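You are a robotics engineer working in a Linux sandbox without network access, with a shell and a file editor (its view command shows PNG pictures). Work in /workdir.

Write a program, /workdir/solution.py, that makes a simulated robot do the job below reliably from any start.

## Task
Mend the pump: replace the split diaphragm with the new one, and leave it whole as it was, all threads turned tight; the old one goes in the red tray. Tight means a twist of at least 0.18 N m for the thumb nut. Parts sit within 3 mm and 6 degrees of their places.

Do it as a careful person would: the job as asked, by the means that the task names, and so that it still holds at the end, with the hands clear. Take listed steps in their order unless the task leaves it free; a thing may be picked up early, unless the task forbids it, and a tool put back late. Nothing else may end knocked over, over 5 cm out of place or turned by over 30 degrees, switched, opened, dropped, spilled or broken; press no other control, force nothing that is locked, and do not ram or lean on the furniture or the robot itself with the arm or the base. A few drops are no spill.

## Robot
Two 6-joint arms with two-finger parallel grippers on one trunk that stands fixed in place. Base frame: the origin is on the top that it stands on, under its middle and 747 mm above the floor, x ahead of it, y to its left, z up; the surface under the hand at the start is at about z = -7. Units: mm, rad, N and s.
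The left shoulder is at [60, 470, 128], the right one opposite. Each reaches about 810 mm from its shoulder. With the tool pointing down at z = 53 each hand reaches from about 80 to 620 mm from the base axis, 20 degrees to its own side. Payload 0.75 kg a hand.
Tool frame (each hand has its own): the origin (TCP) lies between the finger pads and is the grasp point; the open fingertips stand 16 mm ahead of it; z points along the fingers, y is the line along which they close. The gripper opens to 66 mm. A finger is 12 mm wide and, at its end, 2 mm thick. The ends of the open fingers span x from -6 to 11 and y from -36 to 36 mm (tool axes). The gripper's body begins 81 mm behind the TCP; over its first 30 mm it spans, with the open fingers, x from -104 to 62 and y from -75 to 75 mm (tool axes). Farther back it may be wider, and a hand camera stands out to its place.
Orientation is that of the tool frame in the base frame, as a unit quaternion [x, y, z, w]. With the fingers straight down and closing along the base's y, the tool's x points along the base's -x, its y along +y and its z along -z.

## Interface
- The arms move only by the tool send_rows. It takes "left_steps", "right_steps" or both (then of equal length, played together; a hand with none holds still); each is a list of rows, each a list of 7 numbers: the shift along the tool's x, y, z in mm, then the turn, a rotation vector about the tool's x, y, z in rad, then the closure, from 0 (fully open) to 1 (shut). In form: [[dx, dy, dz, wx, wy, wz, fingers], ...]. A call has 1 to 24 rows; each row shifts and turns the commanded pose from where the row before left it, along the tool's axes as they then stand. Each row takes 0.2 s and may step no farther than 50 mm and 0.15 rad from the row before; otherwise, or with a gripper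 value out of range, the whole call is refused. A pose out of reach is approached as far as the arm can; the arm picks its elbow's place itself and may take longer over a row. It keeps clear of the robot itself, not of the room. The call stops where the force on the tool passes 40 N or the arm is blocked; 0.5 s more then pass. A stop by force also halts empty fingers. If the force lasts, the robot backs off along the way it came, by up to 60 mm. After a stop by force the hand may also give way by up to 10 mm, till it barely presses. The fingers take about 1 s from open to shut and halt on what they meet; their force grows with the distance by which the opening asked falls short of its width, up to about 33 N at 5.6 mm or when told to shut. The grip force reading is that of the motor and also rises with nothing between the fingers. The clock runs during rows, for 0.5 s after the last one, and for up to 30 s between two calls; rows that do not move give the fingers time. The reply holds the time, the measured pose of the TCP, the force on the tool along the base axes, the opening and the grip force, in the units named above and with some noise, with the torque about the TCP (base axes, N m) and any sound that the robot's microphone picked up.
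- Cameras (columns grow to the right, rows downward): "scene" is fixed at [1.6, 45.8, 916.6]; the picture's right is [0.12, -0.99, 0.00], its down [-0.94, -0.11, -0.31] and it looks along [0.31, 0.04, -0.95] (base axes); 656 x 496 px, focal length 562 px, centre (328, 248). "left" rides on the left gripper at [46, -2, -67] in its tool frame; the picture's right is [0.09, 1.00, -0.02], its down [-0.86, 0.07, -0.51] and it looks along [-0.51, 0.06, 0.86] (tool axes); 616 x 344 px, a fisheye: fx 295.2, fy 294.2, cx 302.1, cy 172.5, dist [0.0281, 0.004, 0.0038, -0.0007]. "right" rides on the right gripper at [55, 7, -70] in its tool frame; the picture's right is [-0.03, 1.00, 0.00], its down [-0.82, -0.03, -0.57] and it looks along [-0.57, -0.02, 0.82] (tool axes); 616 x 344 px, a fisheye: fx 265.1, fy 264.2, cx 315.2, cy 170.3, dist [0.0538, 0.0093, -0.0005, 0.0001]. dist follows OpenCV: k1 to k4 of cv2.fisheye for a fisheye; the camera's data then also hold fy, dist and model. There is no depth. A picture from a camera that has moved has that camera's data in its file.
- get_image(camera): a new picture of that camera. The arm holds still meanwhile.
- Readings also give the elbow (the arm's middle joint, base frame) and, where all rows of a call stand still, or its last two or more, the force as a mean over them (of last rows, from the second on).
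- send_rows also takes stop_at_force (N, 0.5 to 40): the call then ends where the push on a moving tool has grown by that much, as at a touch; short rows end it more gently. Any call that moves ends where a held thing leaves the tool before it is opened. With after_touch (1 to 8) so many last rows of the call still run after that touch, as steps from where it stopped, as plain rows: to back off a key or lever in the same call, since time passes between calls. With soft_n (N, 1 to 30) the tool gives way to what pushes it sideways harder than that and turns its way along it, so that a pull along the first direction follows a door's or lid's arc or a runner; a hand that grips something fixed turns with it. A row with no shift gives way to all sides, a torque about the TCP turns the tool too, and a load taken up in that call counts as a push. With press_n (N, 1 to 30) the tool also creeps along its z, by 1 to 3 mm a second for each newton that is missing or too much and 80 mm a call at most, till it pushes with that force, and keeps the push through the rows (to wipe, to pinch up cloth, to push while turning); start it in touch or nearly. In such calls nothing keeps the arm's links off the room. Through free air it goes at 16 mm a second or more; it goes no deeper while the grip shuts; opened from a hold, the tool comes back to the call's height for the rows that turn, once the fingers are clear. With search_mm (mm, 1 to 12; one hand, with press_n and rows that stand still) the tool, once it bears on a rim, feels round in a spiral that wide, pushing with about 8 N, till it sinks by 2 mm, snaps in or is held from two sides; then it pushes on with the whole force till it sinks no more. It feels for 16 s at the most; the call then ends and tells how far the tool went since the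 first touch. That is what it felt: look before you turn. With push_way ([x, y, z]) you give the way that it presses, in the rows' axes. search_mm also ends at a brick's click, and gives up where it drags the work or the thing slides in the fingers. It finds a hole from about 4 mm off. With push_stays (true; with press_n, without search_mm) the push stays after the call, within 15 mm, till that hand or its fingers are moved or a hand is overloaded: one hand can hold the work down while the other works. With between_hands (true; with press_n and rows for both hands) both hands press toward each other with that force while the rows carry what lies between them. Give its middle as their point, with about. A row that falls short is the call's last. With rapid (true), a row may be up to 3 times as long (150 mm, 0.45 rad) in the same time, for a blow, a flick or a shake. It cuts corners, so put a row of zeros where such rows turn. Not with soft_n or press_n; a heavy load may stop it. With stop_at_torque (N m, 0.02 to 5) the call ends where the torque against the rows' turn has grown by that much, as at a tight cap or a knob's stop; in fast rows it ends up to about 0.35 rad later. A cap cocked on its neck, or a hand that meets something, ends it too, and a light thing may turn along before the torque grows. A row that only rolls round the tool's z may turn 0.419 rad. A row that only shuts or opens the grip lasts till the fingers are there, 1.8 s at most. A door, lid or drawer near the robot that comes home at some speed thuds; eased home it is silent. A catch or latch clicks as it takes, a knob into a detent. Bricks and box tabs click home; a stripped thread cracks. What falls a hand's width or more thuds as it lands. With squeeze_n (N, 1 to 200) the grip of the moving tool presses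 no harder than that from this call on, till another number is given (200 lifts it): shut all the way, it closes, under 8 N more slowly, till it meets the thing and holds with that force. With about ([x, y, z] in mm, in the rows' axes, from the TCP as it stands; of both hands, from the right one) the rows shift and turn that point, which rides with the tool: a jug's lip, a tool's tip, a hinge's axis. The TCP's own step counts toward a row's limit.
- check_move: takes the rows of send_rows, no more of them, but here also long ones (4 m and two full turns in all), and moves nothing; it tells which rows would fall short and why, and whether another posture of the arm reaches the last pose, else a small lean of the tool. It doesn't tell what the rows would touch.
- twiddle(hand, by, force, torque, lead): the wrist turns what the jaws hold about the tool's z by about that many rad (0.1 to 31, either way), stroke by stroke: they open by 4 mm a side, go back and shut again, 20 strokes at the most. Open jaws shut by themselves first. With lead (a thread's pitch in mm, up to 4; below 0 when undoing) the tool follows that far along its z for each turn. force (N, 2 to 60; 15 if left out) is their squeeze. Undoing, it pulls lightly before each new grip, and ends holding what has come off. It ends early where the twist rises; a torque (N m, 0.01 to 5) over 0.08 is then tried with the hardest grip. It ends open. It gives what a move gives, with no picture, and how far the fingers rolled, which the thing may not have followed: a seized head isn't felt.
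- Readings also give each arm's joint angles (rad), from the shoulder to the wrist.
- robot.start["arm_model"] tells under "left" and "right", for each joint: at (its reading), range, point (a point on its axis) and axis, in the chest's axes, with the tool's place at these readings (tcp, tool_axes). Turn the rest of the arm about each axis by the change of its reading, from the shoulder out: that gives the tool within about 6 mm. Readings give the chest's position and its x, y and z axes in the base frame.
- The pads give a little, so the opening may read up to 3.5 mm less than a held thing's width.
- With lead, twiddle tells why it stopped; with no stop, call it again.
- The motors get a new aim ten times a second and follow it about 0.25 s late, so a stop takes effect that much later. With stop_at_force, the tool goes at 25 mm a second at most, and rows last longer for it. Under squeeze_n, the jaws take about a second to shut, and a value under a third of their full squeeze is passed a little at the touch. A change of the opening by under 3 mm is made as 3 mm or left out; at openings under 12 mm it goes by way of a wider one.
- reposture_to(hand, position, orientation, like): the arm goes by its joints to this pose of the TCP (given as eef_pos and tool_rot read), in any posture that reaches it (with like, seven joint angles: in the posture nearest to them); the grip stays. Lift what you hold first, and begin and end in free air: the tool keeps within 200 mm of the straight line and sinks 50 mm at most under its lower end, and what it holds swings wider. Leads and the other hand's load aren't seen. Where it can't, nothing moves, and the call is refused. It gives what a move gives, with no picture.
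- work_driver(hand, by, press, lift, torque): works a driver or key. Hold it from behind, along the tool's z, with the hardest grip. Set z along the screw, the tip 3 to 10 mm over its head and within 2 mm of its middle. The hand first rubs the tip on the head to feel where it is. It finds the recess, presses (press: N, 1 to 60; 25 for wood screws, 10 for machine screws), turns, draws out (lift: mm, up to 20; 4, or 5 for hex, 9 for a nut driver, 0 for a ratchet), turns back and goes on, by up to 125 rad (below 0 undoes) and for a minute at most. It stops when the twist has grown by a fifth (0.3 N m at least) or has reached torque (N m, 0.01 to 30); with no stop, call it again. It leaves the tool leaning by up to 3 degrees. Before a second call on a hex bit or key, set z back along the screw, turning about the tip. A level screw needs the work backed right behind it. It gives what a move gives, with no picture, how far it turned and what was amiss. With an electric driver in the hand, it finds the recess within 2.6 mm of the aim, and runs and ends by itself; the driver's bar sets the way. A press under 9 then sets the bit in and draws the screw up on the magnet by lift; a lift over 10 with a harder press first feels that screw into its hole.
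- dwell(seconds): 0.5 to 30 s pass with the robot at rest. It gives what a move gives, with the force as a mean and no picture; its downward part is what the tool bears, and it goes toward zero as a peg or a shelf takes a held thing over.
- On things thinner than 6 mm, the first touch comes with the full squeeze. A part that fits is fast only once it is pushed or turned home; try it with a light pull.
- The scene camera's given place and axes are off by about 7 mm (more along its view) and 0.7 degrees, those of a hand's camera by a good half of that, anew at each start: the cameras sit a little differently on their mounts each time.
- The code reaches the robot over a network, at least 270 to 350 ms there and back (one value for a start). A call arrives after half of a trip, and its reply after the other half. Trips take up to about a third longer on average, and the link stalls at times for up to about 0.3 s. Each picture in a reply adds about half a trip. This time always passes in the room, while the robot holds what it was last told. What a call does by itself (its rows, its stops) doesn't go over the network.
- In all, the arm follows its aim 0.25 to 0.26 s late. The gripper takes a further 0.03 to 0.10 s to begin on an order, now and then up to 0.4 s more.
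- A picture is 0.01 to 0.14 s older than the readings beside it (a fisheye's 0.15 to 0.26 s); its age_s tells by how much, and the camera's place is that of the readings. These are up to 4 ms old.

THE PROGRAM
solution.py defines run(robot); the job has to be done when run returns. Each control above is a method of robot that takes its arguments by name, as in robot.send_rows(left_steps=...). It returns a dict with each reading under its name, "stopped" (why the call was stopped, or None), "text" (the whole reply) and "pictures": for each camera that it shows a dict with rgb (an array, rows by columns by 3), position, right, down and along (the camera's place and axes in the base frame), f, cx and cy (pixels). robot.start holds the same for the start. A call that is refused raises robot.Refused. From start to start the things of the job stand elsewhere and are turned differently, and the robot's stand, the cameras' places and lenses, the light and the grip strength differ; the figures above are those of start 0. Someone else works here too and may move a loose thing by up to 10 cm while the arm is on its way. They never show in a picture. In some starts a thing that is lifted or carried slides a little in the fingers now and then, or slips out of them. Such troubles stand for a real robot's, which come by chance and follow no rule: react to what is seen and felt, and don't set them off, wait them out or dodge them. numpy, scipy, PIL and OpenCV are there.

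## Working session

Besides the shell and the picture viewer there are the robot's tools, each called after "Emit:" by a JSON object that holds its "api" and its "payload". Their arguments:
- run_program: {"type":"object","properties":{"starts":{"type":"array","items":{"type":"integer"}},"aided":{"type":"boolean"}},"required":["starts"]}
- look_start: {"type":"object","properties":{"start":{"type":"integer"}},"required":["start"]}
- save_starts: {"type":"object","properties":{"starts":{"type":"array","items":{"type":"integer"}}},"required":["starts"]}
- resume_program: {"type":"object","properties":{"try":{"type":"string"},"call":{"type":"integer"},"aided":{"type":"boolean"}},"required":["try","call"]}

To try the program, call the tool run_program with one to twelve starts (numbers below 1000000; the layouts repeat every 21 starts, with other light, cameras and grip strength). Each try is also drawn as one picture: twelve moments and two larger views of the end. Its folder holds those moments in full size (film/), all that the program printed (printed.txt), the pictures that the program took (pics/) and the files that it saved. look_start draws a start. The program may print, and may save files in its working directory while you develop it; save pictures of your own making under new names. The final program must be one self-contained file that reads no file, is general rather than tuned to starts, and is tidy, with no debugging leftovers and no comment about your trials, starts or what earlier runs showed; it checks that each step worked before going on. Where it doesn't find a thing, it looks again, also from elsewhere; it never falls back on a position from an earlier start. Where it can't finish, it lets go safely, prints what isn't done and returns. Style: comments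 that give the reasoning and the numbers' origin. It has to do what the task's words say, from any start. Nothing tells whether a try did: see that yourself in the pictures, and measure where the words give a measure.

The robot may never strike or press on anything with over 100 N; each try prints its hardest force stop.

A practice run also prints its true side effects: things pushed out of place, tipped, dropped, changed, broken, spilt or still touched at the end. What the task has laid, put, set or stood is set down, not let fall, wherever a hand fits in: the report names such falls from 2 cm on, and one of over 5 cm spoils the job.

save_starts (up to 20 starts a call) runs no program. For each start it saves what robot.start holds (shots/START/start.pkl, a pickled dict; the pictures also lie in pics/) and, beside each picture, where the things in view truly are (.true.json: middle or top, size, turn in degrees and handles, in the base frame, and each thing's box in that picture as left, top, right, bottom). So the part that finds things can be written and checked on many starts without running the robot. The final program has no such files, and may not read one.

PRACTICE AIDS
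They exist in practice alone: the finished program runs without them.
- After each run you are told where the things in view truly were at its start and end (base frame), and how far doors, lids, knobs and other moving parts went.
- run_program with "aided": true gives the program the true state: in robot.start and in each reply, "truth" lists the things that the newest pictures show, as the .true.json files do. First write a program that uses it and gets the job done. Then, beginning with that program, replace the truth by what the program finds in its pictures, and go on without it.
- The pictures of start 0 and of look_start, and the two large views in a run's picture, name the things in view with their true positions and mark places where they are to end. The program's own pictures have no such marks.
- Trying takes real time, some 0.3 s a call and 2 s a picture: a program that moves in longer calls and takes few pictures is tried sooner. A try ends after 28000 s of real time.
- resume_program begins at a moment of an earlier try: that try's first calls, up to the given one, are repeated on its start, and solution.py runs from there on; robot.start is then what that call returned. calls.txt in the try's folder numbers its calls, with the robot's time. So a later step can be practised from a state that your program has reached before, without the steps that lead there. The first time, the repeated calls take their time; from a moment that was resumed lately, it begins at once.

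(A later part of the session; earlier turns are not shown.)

```bash
cd /workdir && cat src/45_search.py src/50_arm.py
```

```text
# ---------------------------------------------------------------- finding things by their colours

CELL = 2.0                                                  # mm, of maps of the table


def grid(low, high):
    return np.stack(np.meshgrid(*(np.arange(a, b, CELL) for a, b in zip(low, high)), indexing="ij"), -1)


GROUND = grid((-40, -420), (620, 660))                      # all that the hands can reach


def tint_of(rgb):
    """Brightness and colour relative to the table's."""
    return np.log((rgb + DARK) / (np.array(PAINT["table"]) + DARK)) @ OPPONENT.T


class Plan:
    """A picture laid out as a map of the table, less what the arms and known things hide."""

    def __init__(self, world, picture, ignore=()):
        self.world, self.picture, self.view = world, picture, inv(world.camera(picture))
        uv = np.stack(np.meshgrid(*(np.arange(1.5, n, 4) for n in picture.size)), -1)
        pixels = uv.reshape(-1, 2)
        rays = picture.rays(pixels)
        depth = trace([world.in_view(picture, name) for name in world.things if name not in ignore], rays)[0]
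        depth = np.minimum(depth, 3000) * (picture.inside(pixels) & ~world.hidden_by_arms(picture)(pixels, 2000 * rays))
        self.depth = cv2.resize(depth.reshape(uv.shape[:2]).astype(np.float32), tuple(picture.size),
                                interpolation=cv2.INTER_NEAREST)
        # Most of the ground between the arms is bare table, which gives the light's colour.
        colours, seen = self.flat(picture.rgb, GROUND)
        seen &= (GROUND[..., 0] < 450) & (abs(GROUND[..., 1] - 80) < 420)
        colours = colours[seen] if seen.any() else picture.rgb.reshape(-1, 3)
        table = np.median(colours[colours.sum(1) >= np.percentile(colours.sum(1), 25)], 0) + 1
        self.tint = tint_of(cv2.GaussianBlur(picture.rgb, (0, 0), 0.8) * PAINT["table"] / table).astype(np.float32)

    def flat(self, image, places, height=0.0):
        """An image's values at places so high over the table, and whether the camera sees them."""
        X = carry(self.view, np.dstack([places, np.full(places.shape[:2], self.world.table + height)]))
        uv = np.clip(self.picture.project(X), -9, 999)
        return sample(image, uv), sample(self.depth, uv) > np.linalg.norm(X, axis=2) + 12

    def evidence(self, mark, places):
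        """Two maps: how much each place looks like a mark's paint, and how little like its surroundings."""
        tint, seen = self.flat(self.tint, places, mark[6])
        wanted = tint_of(COLOURS[int(mark[7])])
        weights = np.array([0.5 if np.hypot(*wanted[1:]) > 0.3 else 1.0, 1, 1])   # a colour outlasts glare
        along = np.maximum(tint * weights @ unit(wanted * weights), 0)
        purity = along / (np.linalg.norm(tint * weights, axis=2) + 1e-6)
        like = np.minimum(along / np.linalg.norm(wanted * weights) / 0.8, 1) * purity ** 4
        gaudy = np.clip(np.linalg.norm(tint[..., 1:], axis=2) - 0.6, 0, 0.5)       # dark folds of a cloth
        return like * seen, np.where(seen, np.maximum(like, gaudy), 0.5), seen

    def filled(self, mark, T):
        """How much of what shows of a mark at T has the mark's paint."""
        inside = grid(-0.8 * np.array(mark[3:5]), 0.8 * np.array(mark[3:5]))
        like, _, seen = self.evidence(mark, inside @ T[:2, :2].T + T[:2, 3])
        return (like > 0.5).sum() / max(seen.sum(), 0.15 * seen.size)

    def search(self, marks, headings, centre, radius, least):
        """The likeliest poses for a thing: each mark's paint inside it, and none in a ring round it."""
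        cells = int(max(np.hypot(abs(m[1]) + m[3], abs(m[2]) + m[4]) + 45 for m in marks) / CELL)
        places = grid(*np.clip([np.add(centre, way * (radius + CELL * cells)) for way in (-1, 1)],
                               GROUND[0, 0], GROUND[-1, -1]))
        around = CELL * np.mgrid[-cells:cells + 1, -cells:cells + 1, :1].reshape(3, -1).T
        scores = np.zeros((len(headings),) + places.shape[:2], np.float32)
        for mark in marks:
            like, unlike, _ = np.float32(self.evidence(mark, places))
            side = 3 + 0.5 * (mark[6] - mark[5])             # seen at a slant, its side shows too
            for score, yaw in zip(scores, headings):
                out = Shape([[*mark[:5], -999, 999, 0, 0]]).distance(carry(at(yaw=-yaw), around))
                for image, area in ((like, out < 0), (-unlike, (out > side) & (out < side + 6))):
                    score += cv2.filter2D(image, -1, area.reshape(2 * cells + 1, -1) / area.sum()) / len(marks)
        best = scores.max(0) * (np.linalg.norm(places - centre, axis=2) < radius)
        for _ in range(3):
            cell = np.unravel_index(best.argmax(), best.shape)
            if best[cell] < least:
                return
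            yaw = headings[scores[:, cell[0], cell[1]].argmax()]
            log("search", best[cell], places[cell], np.degrees(yaw))  #DEV
            yield at(*places[cell], 0, yaw)
            best[np.linalg.norm(places - places[cell], axis=2) < 25] = 0

    def cluttered(self):
        """Where the ground is seen not to be bare table, and where it is seen at all."""
        tint, seen = self.flat(self.tint, GROUND)
        return seen & ((np.linalg.norm(tint[..., 1:], axis=2) > 0.22) | (tint[..., 0] < -0.7)), seen

# ---------------------------------------------------------------- the arms

JOINTS = [0, 1, 3, 4, 5, 6]        # the third of the seven readings is a fixed joint
# Half of the band within which friction holds each joint while its aim moves (rad).
STICK = np.array([0.0025, 0.001, 0.007, 0.0025, 0.004, 0.0025])
SHOULDER = np.eye(6)[1]
STIFFNESS = np.array([43, 265, 227, 78, 37, 10.4])      # N m per rad
RUN_UP = np.array([-0.012, -0.02, -0.025, 0, 0, -0.025])   # each about twice that joint's jump
MIDDLING = np.array([0, 0.2, 1.7, 0, 1.27, 0])              # fingers down, 44 cm out
WIDEST = 66.0
EMPTY = 0.5                        # shut fingers read 0; on a squashed rubber stem, about 1.5


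def pointing(yaw, lean=0.0):
    """Tool axes for fingers down and the camera looking along yaw; lean swings the tips that way."""
    return rot([0, 0, yaw]) @ rot([0, -lean, 0]) @ np.diag([-1.0, 1.0, -1.0])


def leaning(way, lean, roll):
    """Tool axes with the tips swung toward the heading `way`, then rolled about themselves."""
    return pointing(way, lean) @ rot([0, 0, -roll])


def gaps_between(some, others):
    """The least gap between each of some sets of balls and each of the others."""
    flat = others.reshape(-1, 4)
    return np.array([((cdist(balls[:, :3], flat[:, :3]) - balls[:, 3:]).min(0) - flat[:, 3])
                     .reshape(len(others), -1).min(1) for balls in some])


class Arm:
    """One arm. Poses are true ones: the readings corrected by the world's calibration."""

    def __init__(self, robot, world, side):
        self.robot, self.world, self.side = robot, world, side
        start, model = robot.start, robot.start["arm_model"][side]
        chest = np.array(start["chest position"])
        self.zero, self.limits = np.array(model["at"])[JOINTS], np.array(model["range"])[JOINTS]
        self.pivots, self.axes = np.array(model["point"])[JOINTS] + chest, unit(np.array(model["axis"])[JOINTS])
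        spins = [np.cross(np.eye(3), axis) for axis in self.axes]
        self.twists = np.array([np.pad(np.c_[K, -K @ p], ((0, 1), (0, 0))) for K, p in zip(spins, self.pivots)])
        self.home = frame(Rotation.from_matrix(np.transpose(model["tool_axes"])).as_matrix(),
                          np.array(model["tcp"]) + chest)
        self.rolling = np.eye(6)[5] * np.sign(self.axes[5, 2])
        self.take(start)
        self.stated_mount = inv(self.read) @ Picture(start, side).read
        self.closure, self.heard, self._correction = 0.0, "", (None, None)
        self.forget_aim()
        world.arms[side] = self
        # The readings err by an offset in each joint, larger in the wrist, and a shift of the foot.
        world.reset(side + " joints", [0.012, 0.012, 0.012, 0.04, 0.04, 0.045, 5, 5, 4])
        world.reset(side + " mount", [4, 4, 5, 0.005, 0.005, 0.005])
        self.shake()

    @property
    def other(self):
        return self.world.arms["right" if self.side == "left" else "left"]

    @property
    def load(self):
        return next(iter(self.world.on(self.side)), None)

    def shake(self):
        """What the calibration leaves unexplained is new after every move."""
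        self.world.reset(self.side + " play", [0.25, 0.25, 0.3, 0.002, 0.002, 0.002])

    def take(self, reply):
        side = self.side
        self.read = frame(Rotation.from_quat(reply[side + "_tool_rot"]).as_matrix(), reply[side + "_eef_pos"])
        coarse = np.array(reply[side + "_joint angles"])[JOINTS]
        # The position is read more finely than the joints, so it sharpens their angles.
        T, J = self.chain(coarse)
        self.q = coarse + J[:3].T @ np.linalg.solve(J[:3] @ J[:3].T + 3e3 * np.eye(3), self.read[:3, 3] - T[:3, 3])
        self.width = reply[side + "_grip_width"]
        self.force = np.array(reply[side + "_contact_force"])  #DEV
        self.twist = reply[side + "_wrist_torque"][2]

    def chain(self, q):
        """The tool's pose and Jacobian at joint angles q, or at each of a stack of them."""
        angle = (q - self.zero)[..., None, None]
        turns = np.eye(4) + np.sin(angle) * self.twists + (1 - np.cos(angle)) * (self.twists @ self.twists)
        for i in range(1, 6):
            turns[..., i, :, :] = turns[..., i - 1, :, :] @ turns[..., i, :, :]
        T = turns[..., 5, :, :] @ self.home
        axes, pivots = (np.einsum("...ijk,ik->...ij", turns[..., :3, :3], v) for v in (self.axes, self.pivots))
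        levers = T[..., None, :3, 3] - pivots - turns[..., :3, 3]
        return T, np.concatenate([np.cross(axes, levers), axes], -1).swapaxes(-1, -2)

    def true_chain(self, q):
        errors = self.world[self.side + " joints"]
        T, J = self.chain(q + errors[:6])
        return at(*errors[6:]) @ T, J

    def corrected(self, q, read):
        """Where the tool truly is when the joints read q and the tool's pose reads `read`."""
        key = self.world[self.side + " joints"].tobytes() + q.tobytes()
        if self._correction[0] != key:
            self._correction = key, self.true_chain(q)[0] @ inv(self.chain(q)[0])
        return self._correction[1] @ read @ from_six(self.world[self.side + " play"])

    @property
    def pose(self):
        return self.corrected(self.q, self.read)

    @property
    def mount(self):
        return self.stated_mount @ from_six(self.world[self.side + " mount"])

    def balls(self, q, width=None):
        """The hand and forearm at a stack of joint readings, as balls in the base frame."""
        T, J = self.true_chain(np.atleast_2d(q))
        finger = FINGER_BALLS + [0, (self.width if width is None else width) / 2, 0, 0]
        hand = np.vstack([finger, finger * [1, -1, 1, 1], [*carry(self.stated_mount, [0, 0, -10]), 15], BODY_BALLS])
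        places = carry(T, hand[:, :3])
        to_elbow = J[:, None, 3:, 3] * np.sign(self.axes[3] @ (self.pivots[2] - self.pivots[4]))
        places = np.hstack([places, places[:, -1:] + FOREARM[:, :1] * to_elbow])
        return np.dstack([places, np.broadcast_to(np.r_[hand[:, 3], FOREARM[:, 1]], places.shape[:2])])

    def solve(self, poses, near=None):
        """The joint readings at which the tool truly is at each pose, and which are in reach."""
        errors = self.world[self.side + " joints"]
        poses = at(*-errors[6:]) @ np.reshape(poses, (-1, 4, 4))
        if near is None:                                  # a middling posture, swung round to the pose
            near = np.tile(MIDDLING, (len(poses), 1))
            near[:, 0] = self.bearing(poses[:, :3, 3]) * np.sign(self.axes[0, 2])
            rest = self.chain(near)[0].swapaxes(1, 2)[:, :2, :3] @ poses[:, :3, :2]
            near[:, 5] = np.arctan2(rest[:, 0, 1] - rest[:, 1, 0], rest[:, 0, 0] + rest[:, 1, 1]) * self.rolling[5]
        q = np.atleast_2d(near) + errors[:6]
        for _ in range(14):
            now, J = self.chain(q)
            miss = np.c_[(poses - now)[:, :3, 3], np.cross(now[:, :3, :3], poses[:, :3, :3], axis=1).sum(2) / 2]
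            step = np.linalg.solve(J + 1e-9 * np.eye(6), miss[..., None])[..., 0]
            longest = np.abs(step).max(1)
            q = q + step / np.maximum(1, longest / 0.4)[:, None]
            if longest.max() < 1e-4:
                break
        q = wrap(q - errors[:6])
        # A nearly straight elbow or wrist makes the arm hard to aim, so those are kept bent.
        margin = np.array([0.05, 0.05, 0.25, 0.05, 0.05, 0.03])
        fits = np.all((q > self.limits[:, 0] + margin) & (q < self.limits[:, 1] - margin), 1)
        return q, fits & (longest < 1e-3) & (abs(q[:, 3]) < 1.3) & (q[:, 4] > 0.3)

    def joints_for(self, T, near=None):
        q, ok = self.solve(T, near)
        if not ok[0]:
            raise Failed("a pose is out of reach")
        return q[0]

    def bearing(self, point):
        """The heading from the shoulder to a point."""
        return np.arctan2(point[..., 1] - self.pivots[0, 1], point[..., 0] - self.pivots[0, 0])

    def radius(self, point):
        """How far out from the shoulder a point is."""
        return np.linalg.norm(point[..., :2] - self.pivots[0, :2], axis=-1)

    def look(self):
        picture = self.world.photograph(self.robot, self.side)
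        self.read = picture.read @ inv(self.stated_mount)
        return picture

    def slack(self, q):
        """Half of the band within which friction holds each joint; the shoulder's grows with reach."""
        return STICK + 4e-5 * self.radius(self.chain(q)[0][:3, 3]) * SHOULDER

    def lead(self, q, edge):
        """How far the aims must be ahead of q; edge is where in its band each joint is (-1 to 1)."""
        return self.bias + (edge - SHOULDER) * self.slack(q)

    def forget_aim(self):
        """The robot has set the commanded pose to the measured one."""
        self.aim, self.bias, self.pressing = self.q.copy(), 0.01 * SHOULDER, False
        self.edge = SHOULDER - self.bias / self.slack(self.q)

    def send(self, aims, **options):
        """Plays joint aims, one row for each, or more where a row can't be that long."""
        rows, last = [], self.chain(self.aim)[0]
        for aim in aims:
            T = self.chain(aim)[0]
            step = to_six(inv(last) @ T)
            n = int(max(np.linalg.norm(step[:3]) / 49, np.linalg.norm(step[3:]) / 0.148)) + 1
            rows += [np.r_[rot(step[3:] * i / n).T @ step[:3], step[3:]] / n for i in range(n)]
            last = T
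        return self.send_rows(rows, aims[-1], **options)

    def send_rows(self, rows, aim, **options):
        """Plays rows. A stop that was not asked for, or the loss of the load, fails the step."""
        for i in range(0, len(rows), 24):
            steps = {self.side + "_steps": [np.r_[row, self.closure].round(6).tolist() for row in rows[i:i + 24]]}
            if self.other.pressing:                       # rows of zeros keep its push alive
                steps[self.other.side + "_steps"] = [[0.0] * 6 + [self.other.closure]] * len(rows[i:i + 24])
            reply = self.robot.send_rows(**steps, **options)
            self.heard += " ".join(line for line in reply["text"].splitlines() if "heard" in line)
            self.take(reply)
            self.other.take(reply)
            self.shake()
            log("call", self, dict(steps, **options), reply)  #DEV
            if reply["stopped"]:
                break
        self.aim = np.array(aim)
        for arm in (self, self.other):
            if "now the measured one" in reply["text"] or not arm.pressing and (
                    arm is not self or np.abs(arm.aim - arm.q).max() > 0.25):
                arm.forget_aim()
        if self.load and self.closure == 1 and (self.width < EMPTY or "left the tool" in (reply["stopped"] or "")):
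            name, T = self.load, self.world.pose(self.load)
            self.world.put(name, "table", at(*T[:2, 3], 0, heading(T)))
            raise Failed(f"the {name} slipped out of the fingers")
        if reply["stopped"] and not options:
            raise Failed(f"the {self.side} arm was stopped: {reply['stopped']}")
        return reply

    def press(self, force):
        """Bears down with the fingertips. The aims are set off joint by joint, by torque over
        stiffness; an aim that merely lay lower would push a leaning hand sideways as hard."""
        T, J = self.chain(self.q)
        lever = J[2] + np.cross(J[3:].T, TIP * T[:3, 2])[:, 2]
        give = -force * lever / 1000 / STIFFNESS
        self.edge = np.clip(give / 0.005, -1, 1)
        aim = self.q + give + self.lead(self.q, self.edge)
        self.pressing = True
        reply = self.send(np.linspace(self.aim, aim, 5)[[1, 2, 3, 4, 4]])
        self.pressing &= force > 0
        return reply

    def play(self, path, learn=0.6):
        """Takes the joints along a path, leading each by its friction, and learns from the miss."""
        aims, first, last, edge = [], self.q, self.q, self.edge
        for q in path:
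            edge = np.where(abs(q - last) > 0.0004, np.sign(q - last), edge)
            aims.append(q + self.lead(q, edge))
            last = q
        # Left at the edge of its band a joint creeps on, so the aims ease off at the end.
        self.edge = np.clip(edge, -0.5, 0.5)
        reply = self.send(aims + [aims[-1], last + self.lead(last, self.edge)])
        if learn:
            stuck = (abs(edge) == 1) & (abs(self.q - first) < 0.3 * abs(last - first))
            self.bias = self.bias + np.clip(learn * (last - self.q), -0.02, 0.02) + 0.001 * stuck * edge
        log("move", self, last)  #DEV
        return reply

    def route(self, poses, step):
        """Joint readings along a way through the poses that swings round the shoulder."""
        path, first = [self.q], self.pose
        for T in poses:
            ends, goal = np.array([first, T])[:, :3, 3], self.joints_for(T)
            n = int(max(np.linalg.norm(ends[1] - ends[0]) / step, np.abs(goal - path[-1])[3:].max() / 0.13)) + 1
            bearing, radius, z = np.linspace(*np.c_[self.bearing(ends), self.radius(ends), ends[:, 2]], n + 1)[1:].T
            between = np.linspace(path[-1], goal, n + 1)[1:]
            stops = self.true_chain(between)[0]
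            stops[:, :3, 3] = np.c_[self.pivots[0, :2] + radius[:, None] * np.c_[np.cos(bearing), np.sin(bearing)], z]
            exact, ok = self.solve(stops, between)
            path += [*np.where((ok & (abs(exact - between)[:, 5] < 1.5))[:, None], exact, between), goal]
            first = T
        return path[1:-1]                                 # each corner is there twice, so it isn't cut

    def move(self, *poses, step=25.0, **options):
        """A move through the poses; the end is right to within a millimetre or two."""
        return self.play(self.route(poses, step), **options)

    def downward(self, q):
        """The turn of the shoulder that lowers the tool by 1 mm."""
        return SHOULDER / -self.chain(q)[1][2, 1]

    def sink(self, depth):
        """Lowers the tool by the shoulder alone, so that no other joint jumps; returns how far it went."""
        height = self.pose[2, 3]
        self.play([self.q + part * depth * self.downward(self.q) for part in (0.3, 0.6, 1)], learn=0)
        return height - self.pose[2, 3]

    def touch_down(self, most):
        """Sinks until something bears the tool or its load."""
        gone = 0.0
        while gone < most:
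            step = self.sink(4.5)
            if step < 2:
                return True
            gone += step
        return False

    def settle(self, T, side=0.7, height=0.8, point=(0, 0, TIP), tries=8):
        """Nudges the joints until a point of the tool is where it would be with the tool at T."""
        for _ in range(tries):
            now = self.pose
            gap = carry(T, point) - carry(now, point)
            log("gap", gap)  #DEV
            if (np.hypot(*gap[:2]) < side and abs(gap[2]) < height
                    and np.linalg.norm(rotvec(T[:3, :3] @ now[:3, :3].T)) < 0.02):
                return True
            goal = self.joints_for(T, self.q)
            # The big joints can't make tiny steps, so the wrist makes up for what they would do.
            step, J = goal - self.q, self.chain(self.q)[1]
            J = J[:3] + np.cross(J[3:].T, now[:3, :3] @ point).T
            step[abs(step) < [0.004, 0, 0.005, 0, 0, 0.008]] = 0
            step[[1, 3, 4]] += np.linalg.solve(J[:, [1, 3, 4]], gap - J @ step)
            if abs(step[1] * J[2, 1]) < 0.7 * height:
                step[1] = 0
                step[3:5] += np.linalg.solve(J[:2, 3:5], (gap - J @ step)[:2])
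            step[3:5] *= abs(step[3:5]) > min(0.002, 0.9 * abs(step[3:5]).max())
            self.play([self.q + step])
        return False

    def is_at(self, goal, points, side):
        miss = np.subtract(*carry(self.chain(np.array([self.q, goal]))[0], points))
        log("gap", -miss.ravel())  #DEV
        return np.hypot(miss[:, 0], miss[:, 1]).max() < side and abs(miss[:, 2].mean()) < 1.3

    def home_in(self, goal, points, side, tries):
        """Brings the joints to goal more finely than nudges can. A joint at rest breaks loose with a
        jump worth 2 mm, so all take the same run-up from above, until its end has been learnt."""
        T, J = self.chain(goal)
        J = J[:3] + np.cross(J[3:].T, T[:3, :3] @ points.mean(0)).T
        away = RUN_UP.copy()
        away[3:5] = np.linalg.solve(J[:2, 3:5], -J[:2] @ away)
        for _ in range(tries):
            self.play([goal + part * away for part in (0.5, 1, 1, 0.65, 0.3, 0)], learn=0.4)
            if self.is_at(goal, points, side):
                break

    def roll(self, angle, speed=0.4, **options):
        """Turns the last joint alone; positive is anticlockwise seen from above."""
        n = int(abs(angle) / speed) + 1
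        return self.send_rows([[0, 0, 0, 0, 0, -angle / n]] * n, self.aim + angle * self.rolling, **options)

    def open(self, width=WIDEST):
        self.closure = float(np.clip(1 - width / WIDEST, 0, 1))
        return self.send_rows(np.zeros((2, 6)), self.aim)
```

```bash
cd /workdir && cat src/60_hand.py
```

```text
# ---------------------------------------------------------------- getting about and handling things

MARGIN = 12.0                      # kept from everything on the way: moves end up to 5 mm off
ALL_ROUND = np.radians(np.arange(-180, 180, 15))
PLAY = 16.0                        # how much wider than a part the fingers open


def turned(T, turns):
    return np.array([T @ at(yaw=turn) for turn in turns])


def swept(balls, poses, backs, rises):
    """Balls together with copies of them drawn back along the fingers, and raised."""
    shifts = [0 * poses[:, :3, 2]] + [-back * poses[:, :3, 2] for back in backs] + [[[0, 0, rise]] for rise in rises]
    return np.hstack([balls + np.pad(shift, ((0, 0), (0, 1)))[:, None] for shift in shifts])


class Hand(Arm):
    """An arm that keeps clear of things, looks for them, picks them up and sets them down."""

    calibrated = False

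    def rim(self):
        """Points all over the load, in the tool frame."""
        return np.vstack([carry(self.grip(name), self.world.things[name].shape.outline([0, 999, 0])[0][::7] * self.world.size)
                          for name in self.world.on(self.side)])

    def clearance(self, q, ignore=()):
        """The room round the hand and its load at each of a stack of joint readings."""
        balls = self.balls(q)
        if self.load:
            rim = carry(self.true_chain(q)[0], self.rim())
            balls = np.hstack([balls, np.pad(rim, ((0, 0), (0, 0), (0, 1)))])
        return np.minimum(self.world.room(balls, ignore), gaps_between(balls, self.other.balls(self.other.q))[:, 0])

    def room_to_work(self, poses, width, ignore):
        """For each working pose: its joints, its balls, and the room there and on the way in and out."""
        q, ok = self.solve(poses)
        ok &= self.solve(at(z=20) @ poses, q)[1]
        balls, room = self.balls(q, width), np.full(len(q), -np.inf)
        if ok.any():
            fingers, body = (swept(some, poses[ok], (15, 30, 50), (15, 30))
                             for some in np.split(balls[ok], [2 * len(FINGER_BALLS)], axis=1))
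            # The fingers work close to things, and what lies just under their tips is no obstacle.
            room[ok] = np.minimum(self.world.room(fingers + [0, 0, 5, 0], ignore), self.world.room(body) - 8)
        return q, balls, room

    def rate(self, poses, width, ignore):
        """How good each working pose is: enough room, upright, and the wrist not rolled far."""
        q, _, room = self.room_to_work(poses, width, ignore)
        return np.where(room > 1, np.minimum(room, 5) - 0.3 * q[:, 5] ** 2 - 40 * (1 + poses[:, 2, 2]), -np.inf)

    def within_reach(self, T):
        """T, with the tips swung outward as far as it takes for the arm to reach it."""
        axis = rot([0, 0, self.bearing(T[:3, 3])]) @ [0, -1, 0]
        poses = np.array([frame(rot(lean * axis) @ T[:3, :3], T[:3, 3]) for lean in np.arange(0, 0.9, 0.08)])
        return poses[self.solve(poses)[1].argmax()]

    def go(self, T, polite=False):
        """Travels to T, no higher than need be, so that a load that slips has not far to fall."""
        ends = self.pose, T
        enough = min(MARGIN, *self.clearance(np.array([self.q, self.joints_for(T)]))) - 1.5
        top = max(end[2, 3] for end in ends)
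        detours = [[]] + [[at(z=top + rise - end[2, 3]) @ end for end in ends if top + rise > end[2, 3]]
                          for rise in (0, 20, 45, 80)]
        # Near the other hand there is no room to turn, so it may have to step aside first.
        asides = [at(130 * np.cos(way), 130 * np.sin(way), rise) for rise in (30, 110) for way in np.arange(8) * np.pi / 4]
        detours += [[aside @ end for end in some] for aside in asides for some in (ends[:1], ends[1:], ends)]
        for via in detours:
            via = [self.within_reach(stop) for stop in via] + [T]
            q, ok = self.solve(via)
            if ok.all() and self.clearance(q).min() > enough:
                path = self.route(via, 25 if self.load else 40)
                if self.clearance(np.linspace([self.q] + path[:-1], path, 4)[1:].reshape(-1, 6)).min() > enough:
                    return self.play(path)
        if polite or self.other.pressing or self.other.is_resting:
            raise Failed(f"the {self.side} hand finds no clear way")
        self.other.go(self.other.resting, polite=True)
        return self.go(T, polite=True)

    @property
    def resting(self):
        """Off to the side and high up, where the arm hides nothing from the scene camera."""
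        side = np.sign(self.pivots[0, 1])
        return frame(pointing(0.5 * side), [260, 580 * side, 230])

    @property
    def is_resting(self):
        return np.linalg.norm((self.pose - self.resting)[:3, 3]) < 40

    def rest(self):
        if not self.is_resting:
            self.go(self.resting)

    def fold_away(self):
        """To rest while nothing is known of the room: in toward the shoulder first, then round."""
        goal = self.joints_for(self.resting)
        folded = np.r_[self.q[0], goal[1:]]
        self.play([*np.linspace(self.q, folded, 7)[1:], *np.linspace(folded, goal, 13)[1:]])

    def views(self, point, distances, slant=0.75):
        """Pictures of a point: from the handiest place, then each from a place unlike the others."""
        asides = (-0.9, 0.9) if self.load else (0,)       # a load hides the middle of the picture
        tools = [(leaning(self.bearing(point) + way, lean, roll), unit(np.array([-0.3, aside, 0.95])))
                 for way in np.radians(np.arange(0, 360, 45)) for lean in (0.1, 0.3, 0.55, 0.8)
                 for roll in np.arange(-np.pi, 3, np.pi / 8) for aside in asides]
        tools = [(R, R @ sight) for R, sight in tools if -(R @ sight)[2] > np.cos(slant)]
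        weights, been = np.array([0, 0, 0, 2.5, 2.5, 1]), []
        for distance in distances:
            poses = np.array([frame(R, point - R @ self.mount[:3, 3] - distance * sight) for R, sight in tools])
            q, ok = self.solve(poses)
            ok &= poses[:, 2, 3] > self.world.table + 95  # over what isn't known yet, such as a cloth
            if ok.any():
                ok[ok] = self.clearance(q[ok]) > 2 * MARGIN
            if ok.any():
                merit = -0.2 * abs(q - self.q)[:, 5] - 3 * (1 + poses[:, 2, 2])
                if been:
                    merit += np.minimum(cdist(q * weights, np.array(been) * weights).min(1), 1.5)
                self.go(poses[np.where(ok, merit, -np.inf).argmax()])
                been.append(self.q)
                yield self.look()

    def watch(self, name):
        """Looks at a thing, or at the pump if it is part of that; fails if it has been moved."""
        name = "pump" if name in self.world.on("pump") else name
        picture, was = self.look(), self.world.pose(name)
        if self.load:
            self.check_load(picture)
        if not self.world.recognise(picture, name):
            self.world.lost.add(name)
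            raise Failed(f"the {name} is not where it was")
        change = inv(was) @ self.world.pose(name)
        if np.hypot(*change[:2, 3]) > 20 or abs(heading(change)) > 0.2:
            raise Failed(f"the {name} has moved")
        return picture

    def grip(self, name):
        return inv(self.pose) @ self.world.pose(name)

    def opening_for(self, name):
        return min(WIDEST, PARTS[name].across * self.world.size + PLAY)

    def reach_for(self, name, grasp, width):
        """Comes in along the fingers to a pose given in a thing's frame, looking on the way."""
        def target(back):
            return self.within_reach(self.world.pose(name) @ grasp @ at(z=-back))

        self.open(width)
        self.go(target(70))
        self.watch(name)
        self.move(target(22), step=12)
        self.watch(name)
        self.move(target(0), step=6)
        self.settle(target(0), side=1.2)

    def pinch(self, name):
        self.open(0)
        if name in self.world.on("pump"):
            self.world.loosen("pump", shift=1.5, turn=0.015)
        # The pads give by up to 3.5 mm.
        if self.width < EMPTY or not -5 < self.width - PARTS[name].across * self.world.size < 3:
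            raise Failed(f"the fingers have missed the {name}")

    def take_hold(self, name, grasp):
        """Shuts on a part, and tells how it will sit in the hand: the pads centre and square it."""
        grip, planned = self.grip(name), inv(grasp)[:3, :3]
        if PARTS[name].is_round:                          # its y may as well be the line of the fingers
            spin = rot([0, 0, np.arctan2(-grasp[0, 1], grasp[1, 1])])
            grip[:3, :3], planned = grip[:3, :3] @ spin, planned @ spin
        self.pinch(name)
        return frame(rot(rotvec(grip[:3, :3] @ planned.T) * [0, 1, 0]) @ planned, grip[:3, 3] * [1, 0, 1])

    def lift(self, name, grip):
        """Draws what the fingers hold straight up, off its pins or its seat."""
        start, in_pump = self.pose, name in self.world.on("pump")
        for pull in (14, 22, 30):                         # the soft joints make about 1 N of each mm
            self.move(at(z=pull) @ start, step=3, learn=0)
            risen = self.pose[2, 3] - start[2, 3] > 9
            if risen:
                break
        if not risen or self.width < EMPTY:
            self.move(at(z=12 * risen) @ start, learn=0)
            raise Failed(f"the {name} does not come up with the fingers")
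        self.world.put(name, self.side, grip, shift=(1, 0.3), lift=0.5, tilt=0.01, turn=0.02 * (not PARTS[name].is_round))
        if in_pump:
            self.world.loosen("pump", shift=1.5, turn=0.015)
        self.draw_clear()
        self.check_load(self.look())

    def draw_clear(self):
        """Rises with the load until that is above the table, and above the pump if it is over that."""
        foot = self.world.in_pump(self.load)
        over_pump = self.load != "pump" and abs(foot[0]) < 100 and abs(foot[1]) < 50
        height = self.world.table + (STUD_TOP * self.world.size + MARGIN if over_pump else 25)
        rise = height - self.world.pose(self.load)[2, 3]
        if rise > 0:
            self.move(self.within_reach(at(z=rise) @ self.pose), step=8)

    def check_load(self, picture):
        """Sees where the load is in the fingers: as before, or having slid between the pads."""
        world, name = self.world, self.load
        world.loosen(name, shift=(0.15, 0.03), lift=0.1)
        before = world.remember()
        firm, unmoved = world.see_whole(picture, name), world.remember()
        if firm < 0.85:
            world.recall(before)
            world.loosen(name, shift=(3, 0.1), lift=3, tilt=(0, 0.12))
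            if world.see_whole(picture, name) < max(firm + 0.12, 0.6):
                world.recall(unmoved)

    def back_off(self, distance=45):
        if self.pressing:
            self.press(0)
        self.move(self.within_reach(self.pose @ at(z=-distance)), step=10)

    def choose_place(self, places):
        """The first of some places that has room for the load and for the hand, if any has."""
        name = self.load
        for spot in places:
            ways = turned(spot, [0] if name == "pump" else ALL_ROUND if PARTS[name].is_round else [0, np.pi])
            poses = ways @ inv(self.grip(name))
            rating = self.rate(poses, self.opening_for(name), ())
            gap = self.world.distance(carry(at(z=6) @ poses[0], self.rim()), self.world.on("table")).min()
            if rating.max() > -np.inf and gap > 4:
                return ways[rating.argmax()]
        return None

    def set_down(self, places, into=None):
        name, place = self.load, self.choose_place(places)
        if place is None:
            raise Failed(f"there is no room to set the {name} down")
        self.go(self.within_reach(at(z=35) @ place @ inv(self.grip(name))))
        if into:
            self.watch(into)
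        else:
            self.check_load(self.look())
        self.move(at(z=3) @ place @ inv(self.grip(name)), step=8)
        if not self.touch_down(14):
            raise Failed(f"the {name} meets no ground")
        self.press(0)
        self.world.lay(name, self.world.pose(name), 1.5)
        self.open(self.opening_for(name))
        self.back_off()
        self.world.see_whole(self.look(), name)
```

```bash
cd /workdir && sed -n 1,330p src/70_job.py
```

```text
# ---------------------------------------------------------------- the job

COARSE = 3
SPOTS = GROUND[::COARSE, ::COARSE]  # where a thing might be set down
WRENCH = 1.0                       # rad that a nut is turned in one grip while the pump is held
TIGHT = 0.33                       # N m as read: the 0.18 asked, 0.05 of joint friction, and half as much again
HOVER = 2.5                        # mm over its entry at which a part is lined up
# Where a part is tried next if it does not go in; the narrowest fit forgives 0.6 mm.
PROBES = [(0, 0)] + [(r * np.cos(a), r * np.sin(a)) for r, n in ((0.9, 5), (1.7, 6)) for a in np.arange(n) * 2 * np.pi / n]
# Where the other hand's fingertips can hold the pump down meanwhile: other nut, lever, deck or coil.
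# A push farther out than 65 mm is beyond the pump's feet and tips it.
HOLDS = {**{name: [(-0.88 * x, 0, ROOF + 13), (-0.6 * x, 0, ROOF)] for name, x in STUDS.items()},
         "keeper": [(-24, 0, 42), (4, 0, 42), (26, 0, 47.7), (-9, 22, DECK), (-9, -22, DECK), (44, 0, 48.9)],
         "old diaphragm": [(-34, 15, DECK), (-34, -15, DECK), (20, 0, DECK), (44, 0, 48.9)]}


def excess(a, b):
    return np.maximum(a - b, 0)


class Job:
    def __init__(self, robot):
        self.robot, self.world = robot, World()
        self.hands = [Hand(robot, self.world, side) for side in ("left", "right")]
        self.world.add("stand", STAND, "table", np.eye(4), scaled=False)
        self.bare = self.found_at = None

    # ------------------------------------------------------------ finding things

    def overview(self):
        return self.world.photograph(self.robot, "scene")

    def nearest(self, point):
        return min(self.hands, key=lambda hand: hand.radius(point))

    def spot(self, picture, name):
        """Lays a thing where the scene camera most likely shows it."""
        T = next(self.world.candidates(picture, name, (300, 100), 900), None)
        if T is None:
            self.world.lost.add(name)
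        else:
            self.world.lay(name, T, 6)
        return T

    def find(self, name, **options):
        """Looks for a thing where it was, then where the scene camera suggests, then all over."""
        world = self.world

        def places():
            yield world.pose(name)
            for hand in self.hands:
                hand.rest()
            yield from list(world.candidates(self.overview(), name, (300, 100), 900))
            yield from (at(x, y) for y in (60, 210, -90, 360, 490, -220) for x in (200, 360))

        for place in places():
            hand = self.nearest(place[:3, 3])
            if not hand.load:
                hand.open()
            for picture in hand.views(np.r_[place[:2, 3], world.table + 20], (220, 270)):
                if world.recognise(picture, name, place, **options):
                    world.lost.discard(name)
                    return
        raise Failed(f"the {name} is nowhere to be seen")

    def calibrate(self, hand):
        """Learns where a hand's camera and fingertips truly are, from its fingers and the pump."""
        world = self.world
        if hand.calibrated:
            return
        hand.other.rest()
        hand.open(30)
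        plain = (picture for place in self.parking("cover", [hand]) for picture in hand.views(place[:3, 3], [200], 0.4))
        if not any(world.see_fingers(picture) for picture in plain):
            raise Failed(f"the {hand.side} camera does not show its fingers")
        hand.open()
        world.see_fingers(hand.look())
        seen = 0
        for picture in hand.views(carry(world.pose("pump"), [0, 0, ROOF]), (210, 170, 150, 190, 150, 170, 150, 210, 240)):
            seen += world.recognise(picture, "pump", shift=12, enough=0.78)
            if seen == 6:
                break
        if seen < 3:
            world.lost.add("pump")
            raise Failed(f"the {hand.side} camera does not show the pump")
        hand.calibrated = True

    def survey(self):
        world, unknown = self.world, at(-900, yaw=-np.pi / 2)
        for hand in self.hands:
            hand.fold_away()
        world.add("leaflet", LEAFLET, "table", unknown, scaled=False)
        world.add("tray", TRAY, "table", unknown, scaled=False)
        for name, part in PARTS.items():
            loose = name in ("pump", "new diaphragm")
            world.add(name, part.shape, "table" if loose else "pump", unknown if loose else at(*part.seat))
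        for name in STUDS:                                # a nut may sit short of tight
            world.put(name, "pump", at(STUDS[name], 0, ROOF + 1), shift=0.2, lift=1.5)
        picture = self.overview()
        self.spot(picture, "leaflet")
        first_seen = self.spot(picture, "pump")
        self.map_out(picture)
        self.find("pump", shift=15, enough=0.78)
        self.calibrate(self.fitter("pump"))
        self.found_at = world.pose("pump")
        if first_seen is not None and np.linalg.norm((self.found_at - first_seen)[:2, 3]) < 40:
            world.scene_error += (self.found_at - first_seen)[:2, 3]
        self.map_out(picture)

    def map_out(self, picture):
        for name in ("leaflet", "tray", "new diaphragm"):
            self.spot(picture, name)
        cluttered, seen = Plan(self.world, picture).cluttered()
        self.bare = seen & ~cluttered

    def free_places(self, name, need, cost, yaws):
        """Poses for a thing with `need` mm of bare table round its middle line, the cheapest first."""
        world = self.world
        own = [name] + world.on(name) if name in world.on("table") else []
        points = np.pad(SPOTS.reshape(-1, 2), ((0, 0), (0, 1)), constant_values=world.table + 8)

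        def distance(names):
            return world.distance(points, names).reshape(SPOTS.shape[:2])

        def cramped(free):
            free = free[::COARSE, ::COARSE] | (distance(own) < 15)
            return excess(need, COARSE * CELL * cv2.distanceTransform(free.astype(np.uint8), cv2.DIST_L2, 3))

        cost = (cost + 50 * excess(need, distance(set(world.on("table")) - set(own)))
                + 15 * cramped(self.bare) + 5 * cramped(~Plan(world, self.overview()).cluttered()[0])
                + 2 * excess(90, distance(["stand", "leaflet"])))          # these are tall, and the hand is wide
        # A long thing is as badly placed as the worst point along it.
        half = int(abs(PARTS[name].holes[0]) * 0.85 / COARSE / CELL)
        costs = np.zeros((len(yaws),) + cost.shape)
        for i, yaw in enumerate(yaws):
            line = np.zeros((2 * half + 1,) * 2, np.uint8)
            line[tuple(np.round(half + np.outer([np.cos(yaw), np.sin(yaw)], range(-half, half + 1))).astype(int))] = 1
            costs[i] = cv2.dilate(cost, line)
        for _ in range(50):
            i, *cell = np.unravel_index(costs.argmin(), costs.shape)
            yield at(*SPOTS[tuple(cell)], world.table, yaws[i])
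            costs[i, np.linalg.norm(SPOTS - SPOTS[tuple(cell)], axis=2) < 35] = np.inf

    def parking(self, name, hands):
        """Places near the pump but out of the way, and well within reach lest someone move the part."""
        need = PARTS[name].across / 2 + 35                # the open fingers reach out so far
        to_pump = cdist(SPOTS.reshape(-1, 2), carry(self.world.pose("pump"), np.outer([-50, 0, 50], [1, 0, 0]))[:, :2])
        to_pump = to_pump.min(1).reshape(SPOTS.shape[:2])
        cost = to_pump + 5 * excess(need + 85, to_pump)
        for out in (hand.radius(SPOTS) for hand in hands):
            cost += 10 * excess(240, out) + 2 * excess(out, 470) + 10 * excess(out, 550) + 99 * excess(out, 630)
        return self.free_places(name, need, cost, [0] if PARTS[name].is_round else ALL_ROUND[:12])

    # ------------------------------------------------------------ choosing hands and grips

    def grasps(self, name, leans=(0,)):
        """Tool poses in a part's frame. The tips' middle is 2.5 mm off the axis about which a nut turns."""
        part = PARTS[name]
        tips = at(0 if name in STUDS else -2.5, 0, -TIP)
        closed = name == "pump" and set(STUDS) <= set(self.world.on(name))      # then its cover can bear it
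        return np.array([frame(pointing(yaw, lean), [0, 0, (part.tips + 33 * closed) * self.world.size]) @ tips
                         for yaw in (ALL_ROUND if part.is_round else (0, np.pi)) for lean in leans])

    def best_grasp(self, hand, name, goal=None):
        """The handiest grasp of a part, if there is any, that also serves where the part is to go."""
        leans = (0,) if name in STUDS else (0, 0.3, -0.3)
        grasps = self.grasps(name, leans)

        def rate(T):
            return hand.rate(T @ grasps, hand.opening_for(name), [name] + self.world.on(name)).reshape(-1, len(leans))

        rating = rate(self.world.pose(name))
        if goal is not None:
            rating += rate(goal).max(0) if PARTS[name].is_round else rate(goal)
        return grasps[rating.argmax()] if rating.max() > -np.inf else None

    def approach(self, hand, name, goal=None):
        """Puts a hand's open fingers round a part; returns the grasp."""
        grasp = self.best_grasp(hand, name, goal)
        if grasp is None:
            raise Failed(f"the {hand.side} hand can't get at the {name}")
        hand.other.rest()
        hand.reach_for(name, grasp, hand.opening_for(name))
        return grasp

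    def pick(self, hand, name, goal=None):
        hand.lift(name, hand.take_hold(name, self.approach(hand, name, goal)))

    def fetch(self, hand, name, goal):
        """Gets a loose part into a hand; what that can't get at, the other hand passes over."""
        if self.best_grasp(hand, name, goal) is None:
            helper = hand.other if self.best_grasp(hand, name) is None else hand
            self.pick(helper, name)
            helper.set_down(self.parking(name, {hand, helper}))
        self.pick(hand, name, goal)

    def team(self, name):
        """The best way for one hand to pull or wrench a part while the other holds the pump down."""
        world, plans, is_nut = self.world, [], name in STUDS
        grasps = self.grasps(name, (0,) if is_nut else (0, 0.3, -0.3, 0.55, -0.55))
        poses = world.pose(name) @ grasps
        for worker in self.hands:
            q, balls, room = zip(*(worker.room_to_work(poses @ at(yaw=roll), worker.opening_for(name), [name])
                                   for roll in ((-WRENCH / 2, 0, WRENCH / 2) if is_nut else (0,))))
            works = np.flatnonzero((np.min(room, 0) > 1.5) & (abs(q[0] - q[-1])[:, 5] < np.pi))
            holds = np.array([frame(leaning(worker.other.bearing(spot) + way, lean, roll), spot) @ at(-3, 0, -TIP)
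                              for spot in carry(world.pose("pump"), np.array(HOLDS[name]) * world.size)
                              for way in np.arange(-2, 2.1, 0.4) for lean in (0.3, 0.55, 0.8)
                              for roll in ALL_ROUND[::2]])
            _, holding, space = worker.other.room_to_work(holds, 0, ())
            holds, holding = holds[space > 2], holding[space > 2]
            # Upright hands are best, and a pull is best met close by.
            apart = np.linalg.norm((holds @ at(z=TIP) - world.pose(name))[:, :2, 3], axis=1)
            liking = -20 * (1 + holds[:, 2, 2]) - 0.15 * apart
            for i in works if len(holds) else ():
                few = np.argsort(-np.minimum(gaps_between(balls[len(balls) // 2][[i]], holding)[0], 50) - liking)[:50]
                gaps = gaps_between(swept(np.hstack(balls)[[i]], poses[[i]], (35, 70), () if is_nut else (30, 60)),
                                    swept(holding[few], holds[few], (50,), ()))[0]
                crossed = (holding[few, WRIST, 1] - balls[0][i, WRIST, 1]) * worker.pivots[0, 1] > 0
                merit = (np.minimum(gaps, 25) + liking[few] - 999 * (gaps < 10) - 10 * crossed
                         + 2 * min(np.min(room, 0)[i], 5) - 50 * (1 + grasps[i, 2, 2]))
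                if merit.max() > -500:
                    plans.append((merit.max(), worker, grasps[i], inv(world.pose("pump")) @ holds[few[merit.argmax()]]))
                    plans[-1] += (gaps[merit.argmax()],)  #DEV
        if not plans:
            return None
        b = max(plans, key=lambda plan: plan[0]); log("team", name, b[1].side, b[0], b[4], np.arccos(-b[2][2, 2]), np.arccos(-b[3][2, 2]), carry(b[3], [3, 0, TIP]))  #DEV
        return max(plans, key=lambda plan: plan[0])[1:4]

    def hold_for(self, name, roll=0.0):
        """Holds the pump down, and puts the other hand's fingers round a part; roll as in Arm.roll."""
        self.make_room({name: ()})
        worker, grasp, hold = self.team(name)
        holder, grasp = worker.other, grasp @ at(yaw=-roll)
        worker.rest()
        holder.reach_for("pump", at(z=4) @ hold, 0)
        holder.move(self.world.pose("pump") @ at(z=-1) @ hold, step=2, learn=0)
        holder.press(15)
        self.world.loosen("pump", shift=1.5, turn=0.015)
        worker.reach_for(name, grasp, worker.opening_for(name))
        return worker, grasp

    def end_hold(self, holder):
        holder.back_off(60)
        self.world.loosen("pump", shift=1.5, turn=0.015)

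    def suits(self, place, tasks):
        """Whether the hands could team up for each task (a part: those gone before it) at a place."""
        world, memory = self.world, self.world.remember()
        world.lay("pump", place, 1)
        able = True
        for name, gone in tasks.items():
            world.things = {other: thing for other, thing in world.things.items() if other not in gone}
            able = able and self.team(name) is not None
        world.recall(memory)
        return able

    def carry_pump(self, places, tasks):
        """Takes the pump to the first of some places that a hand can bring it to and that suits."""
        for place in places:
            ends = np.array([self.world.pose("pump"), place])[:, :3, 3]
            able = [hand for hand in self.hands if self.best_grasp(hand, "pump", place) is not None]
            if able and self.suits(place, tasks):
                hand = min(able, key=lambda hand: hand.radius(ends).max())
                log("move pump", place[:2, 3], np.degrees(heading(place)))  #DEV
                self.calibrate(hand)
                self.pick(hand, "pump", place)
                return hand.set_down([place])
        raise Failed("there is no place to carry the pump to")

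    def make_room(self, tasks):
        """Carries the pump to where both hands can get at it, unless they can where it stands."""
        if not self.suits(self.world.pose("pump"), tasks):
            between_arms = np.linalg.norm(SPOTS - (220, 50), axis=2)
            yaws = np.radians([-60, -75, -45, -20, -90, -160])
            self.carry_pump(self.free_places("pump", 45, between_arms, yaws), tasks)

    def get_ready(self):
        self.make_room({"far nut": (), "near nut": (), "keeper": (*STUDS, "cover"), "old diaphragm": ("keeper", "lever")})
        for hand in self.hands:
            self.calibrate(hand)

    def put_back(self):
        """Returns the pump to where it was found, if it is off by half of what the task allows."""
        change = inv(self.found_at) @ self.world.pose("pump")
        if np.hypot(*change[:2, 3]) > 25 or abs(heading(change)) > np.radians(15):
            shifts = [(0, 0)] + [(22 * np.cos(way), 22 * np.sin(way)) for way in ALL_ROUND[::3]]
            self.carry_pump([at(*self.found_at[:2, 3] + shift, self.world.table, heading(self.found_at) + turn)
                             for turn in (0, -0.22, 0.22) for shift in shifts], {})

    # ------------------------------------------------------------ the nuts

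    def spin(self, hand, name, angle, **options):
        """Turns a nut stroke by stroke and ends holding it; tells how far it went before a stop."""
        world, way, gone = self.world, int(np.sign(angle)), 0.0
        first = world.in_pump(name)[2]

        def free_roll(way):
            angles = way * np.arange(0.1, 6.4, 0.1)
            q = hand.q + angles[:, None] * hand.rolling
            free = (way * q @ hand.rolling < hand.limits[5, 1] - 0.25) & (hand.clearance(q, ["pump"] + world.on("pump")) > MARGIN)
            return angles[free.argmin()] - 0.1 * way

        while True:
            hand.open(hand.opening_for(name))
            hand.roll(free_roll(-way))
            stroke = free_roll(way)
            if abs(stroke) < 1:
                raise Failed(f"there is no room to turn the {name}")
            height = np.clip(first + way * gone / (2 * np.pi) * PITCH, ROOF, ROOF + THREAD)
            world.put(name, "pump", at(STUDS[name], 0, height + 1), shift=0.3, lift=1.5)
            hand.watch(name)
            world.put(name, "pump", at(STUDS[name], 0, height))
            grasp = at(yaw=heading(inv(hand.grip(name)))) @ self.grasps(name)[0]
            hand.settle(world.pose(name) @ grasp, side=1.0, tries=4)
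            grip, before = hand.take_hold(name, grasp), hand.q[5]
            stopped = hand.roll(stroke, **options)["stopped"]
            world.loosen(name, shift=0.3, lift=1.5)
            gone += abs(hand.q[5] - before)
            log("spin", gone, stopped)  #DEV
            if stopped or gone > abs(angle):
                return gone, grip

    def slacken(self, name):
        """A tight nut would take the light pump round with it, so that is held."""
        worker, _ = self.hold_for(name, -WRENCH / 2)
        worker.pinch(name)
        worker.roll(WRENCH, speed=0.1)
        worker.open(worker.opening_for(name))
```

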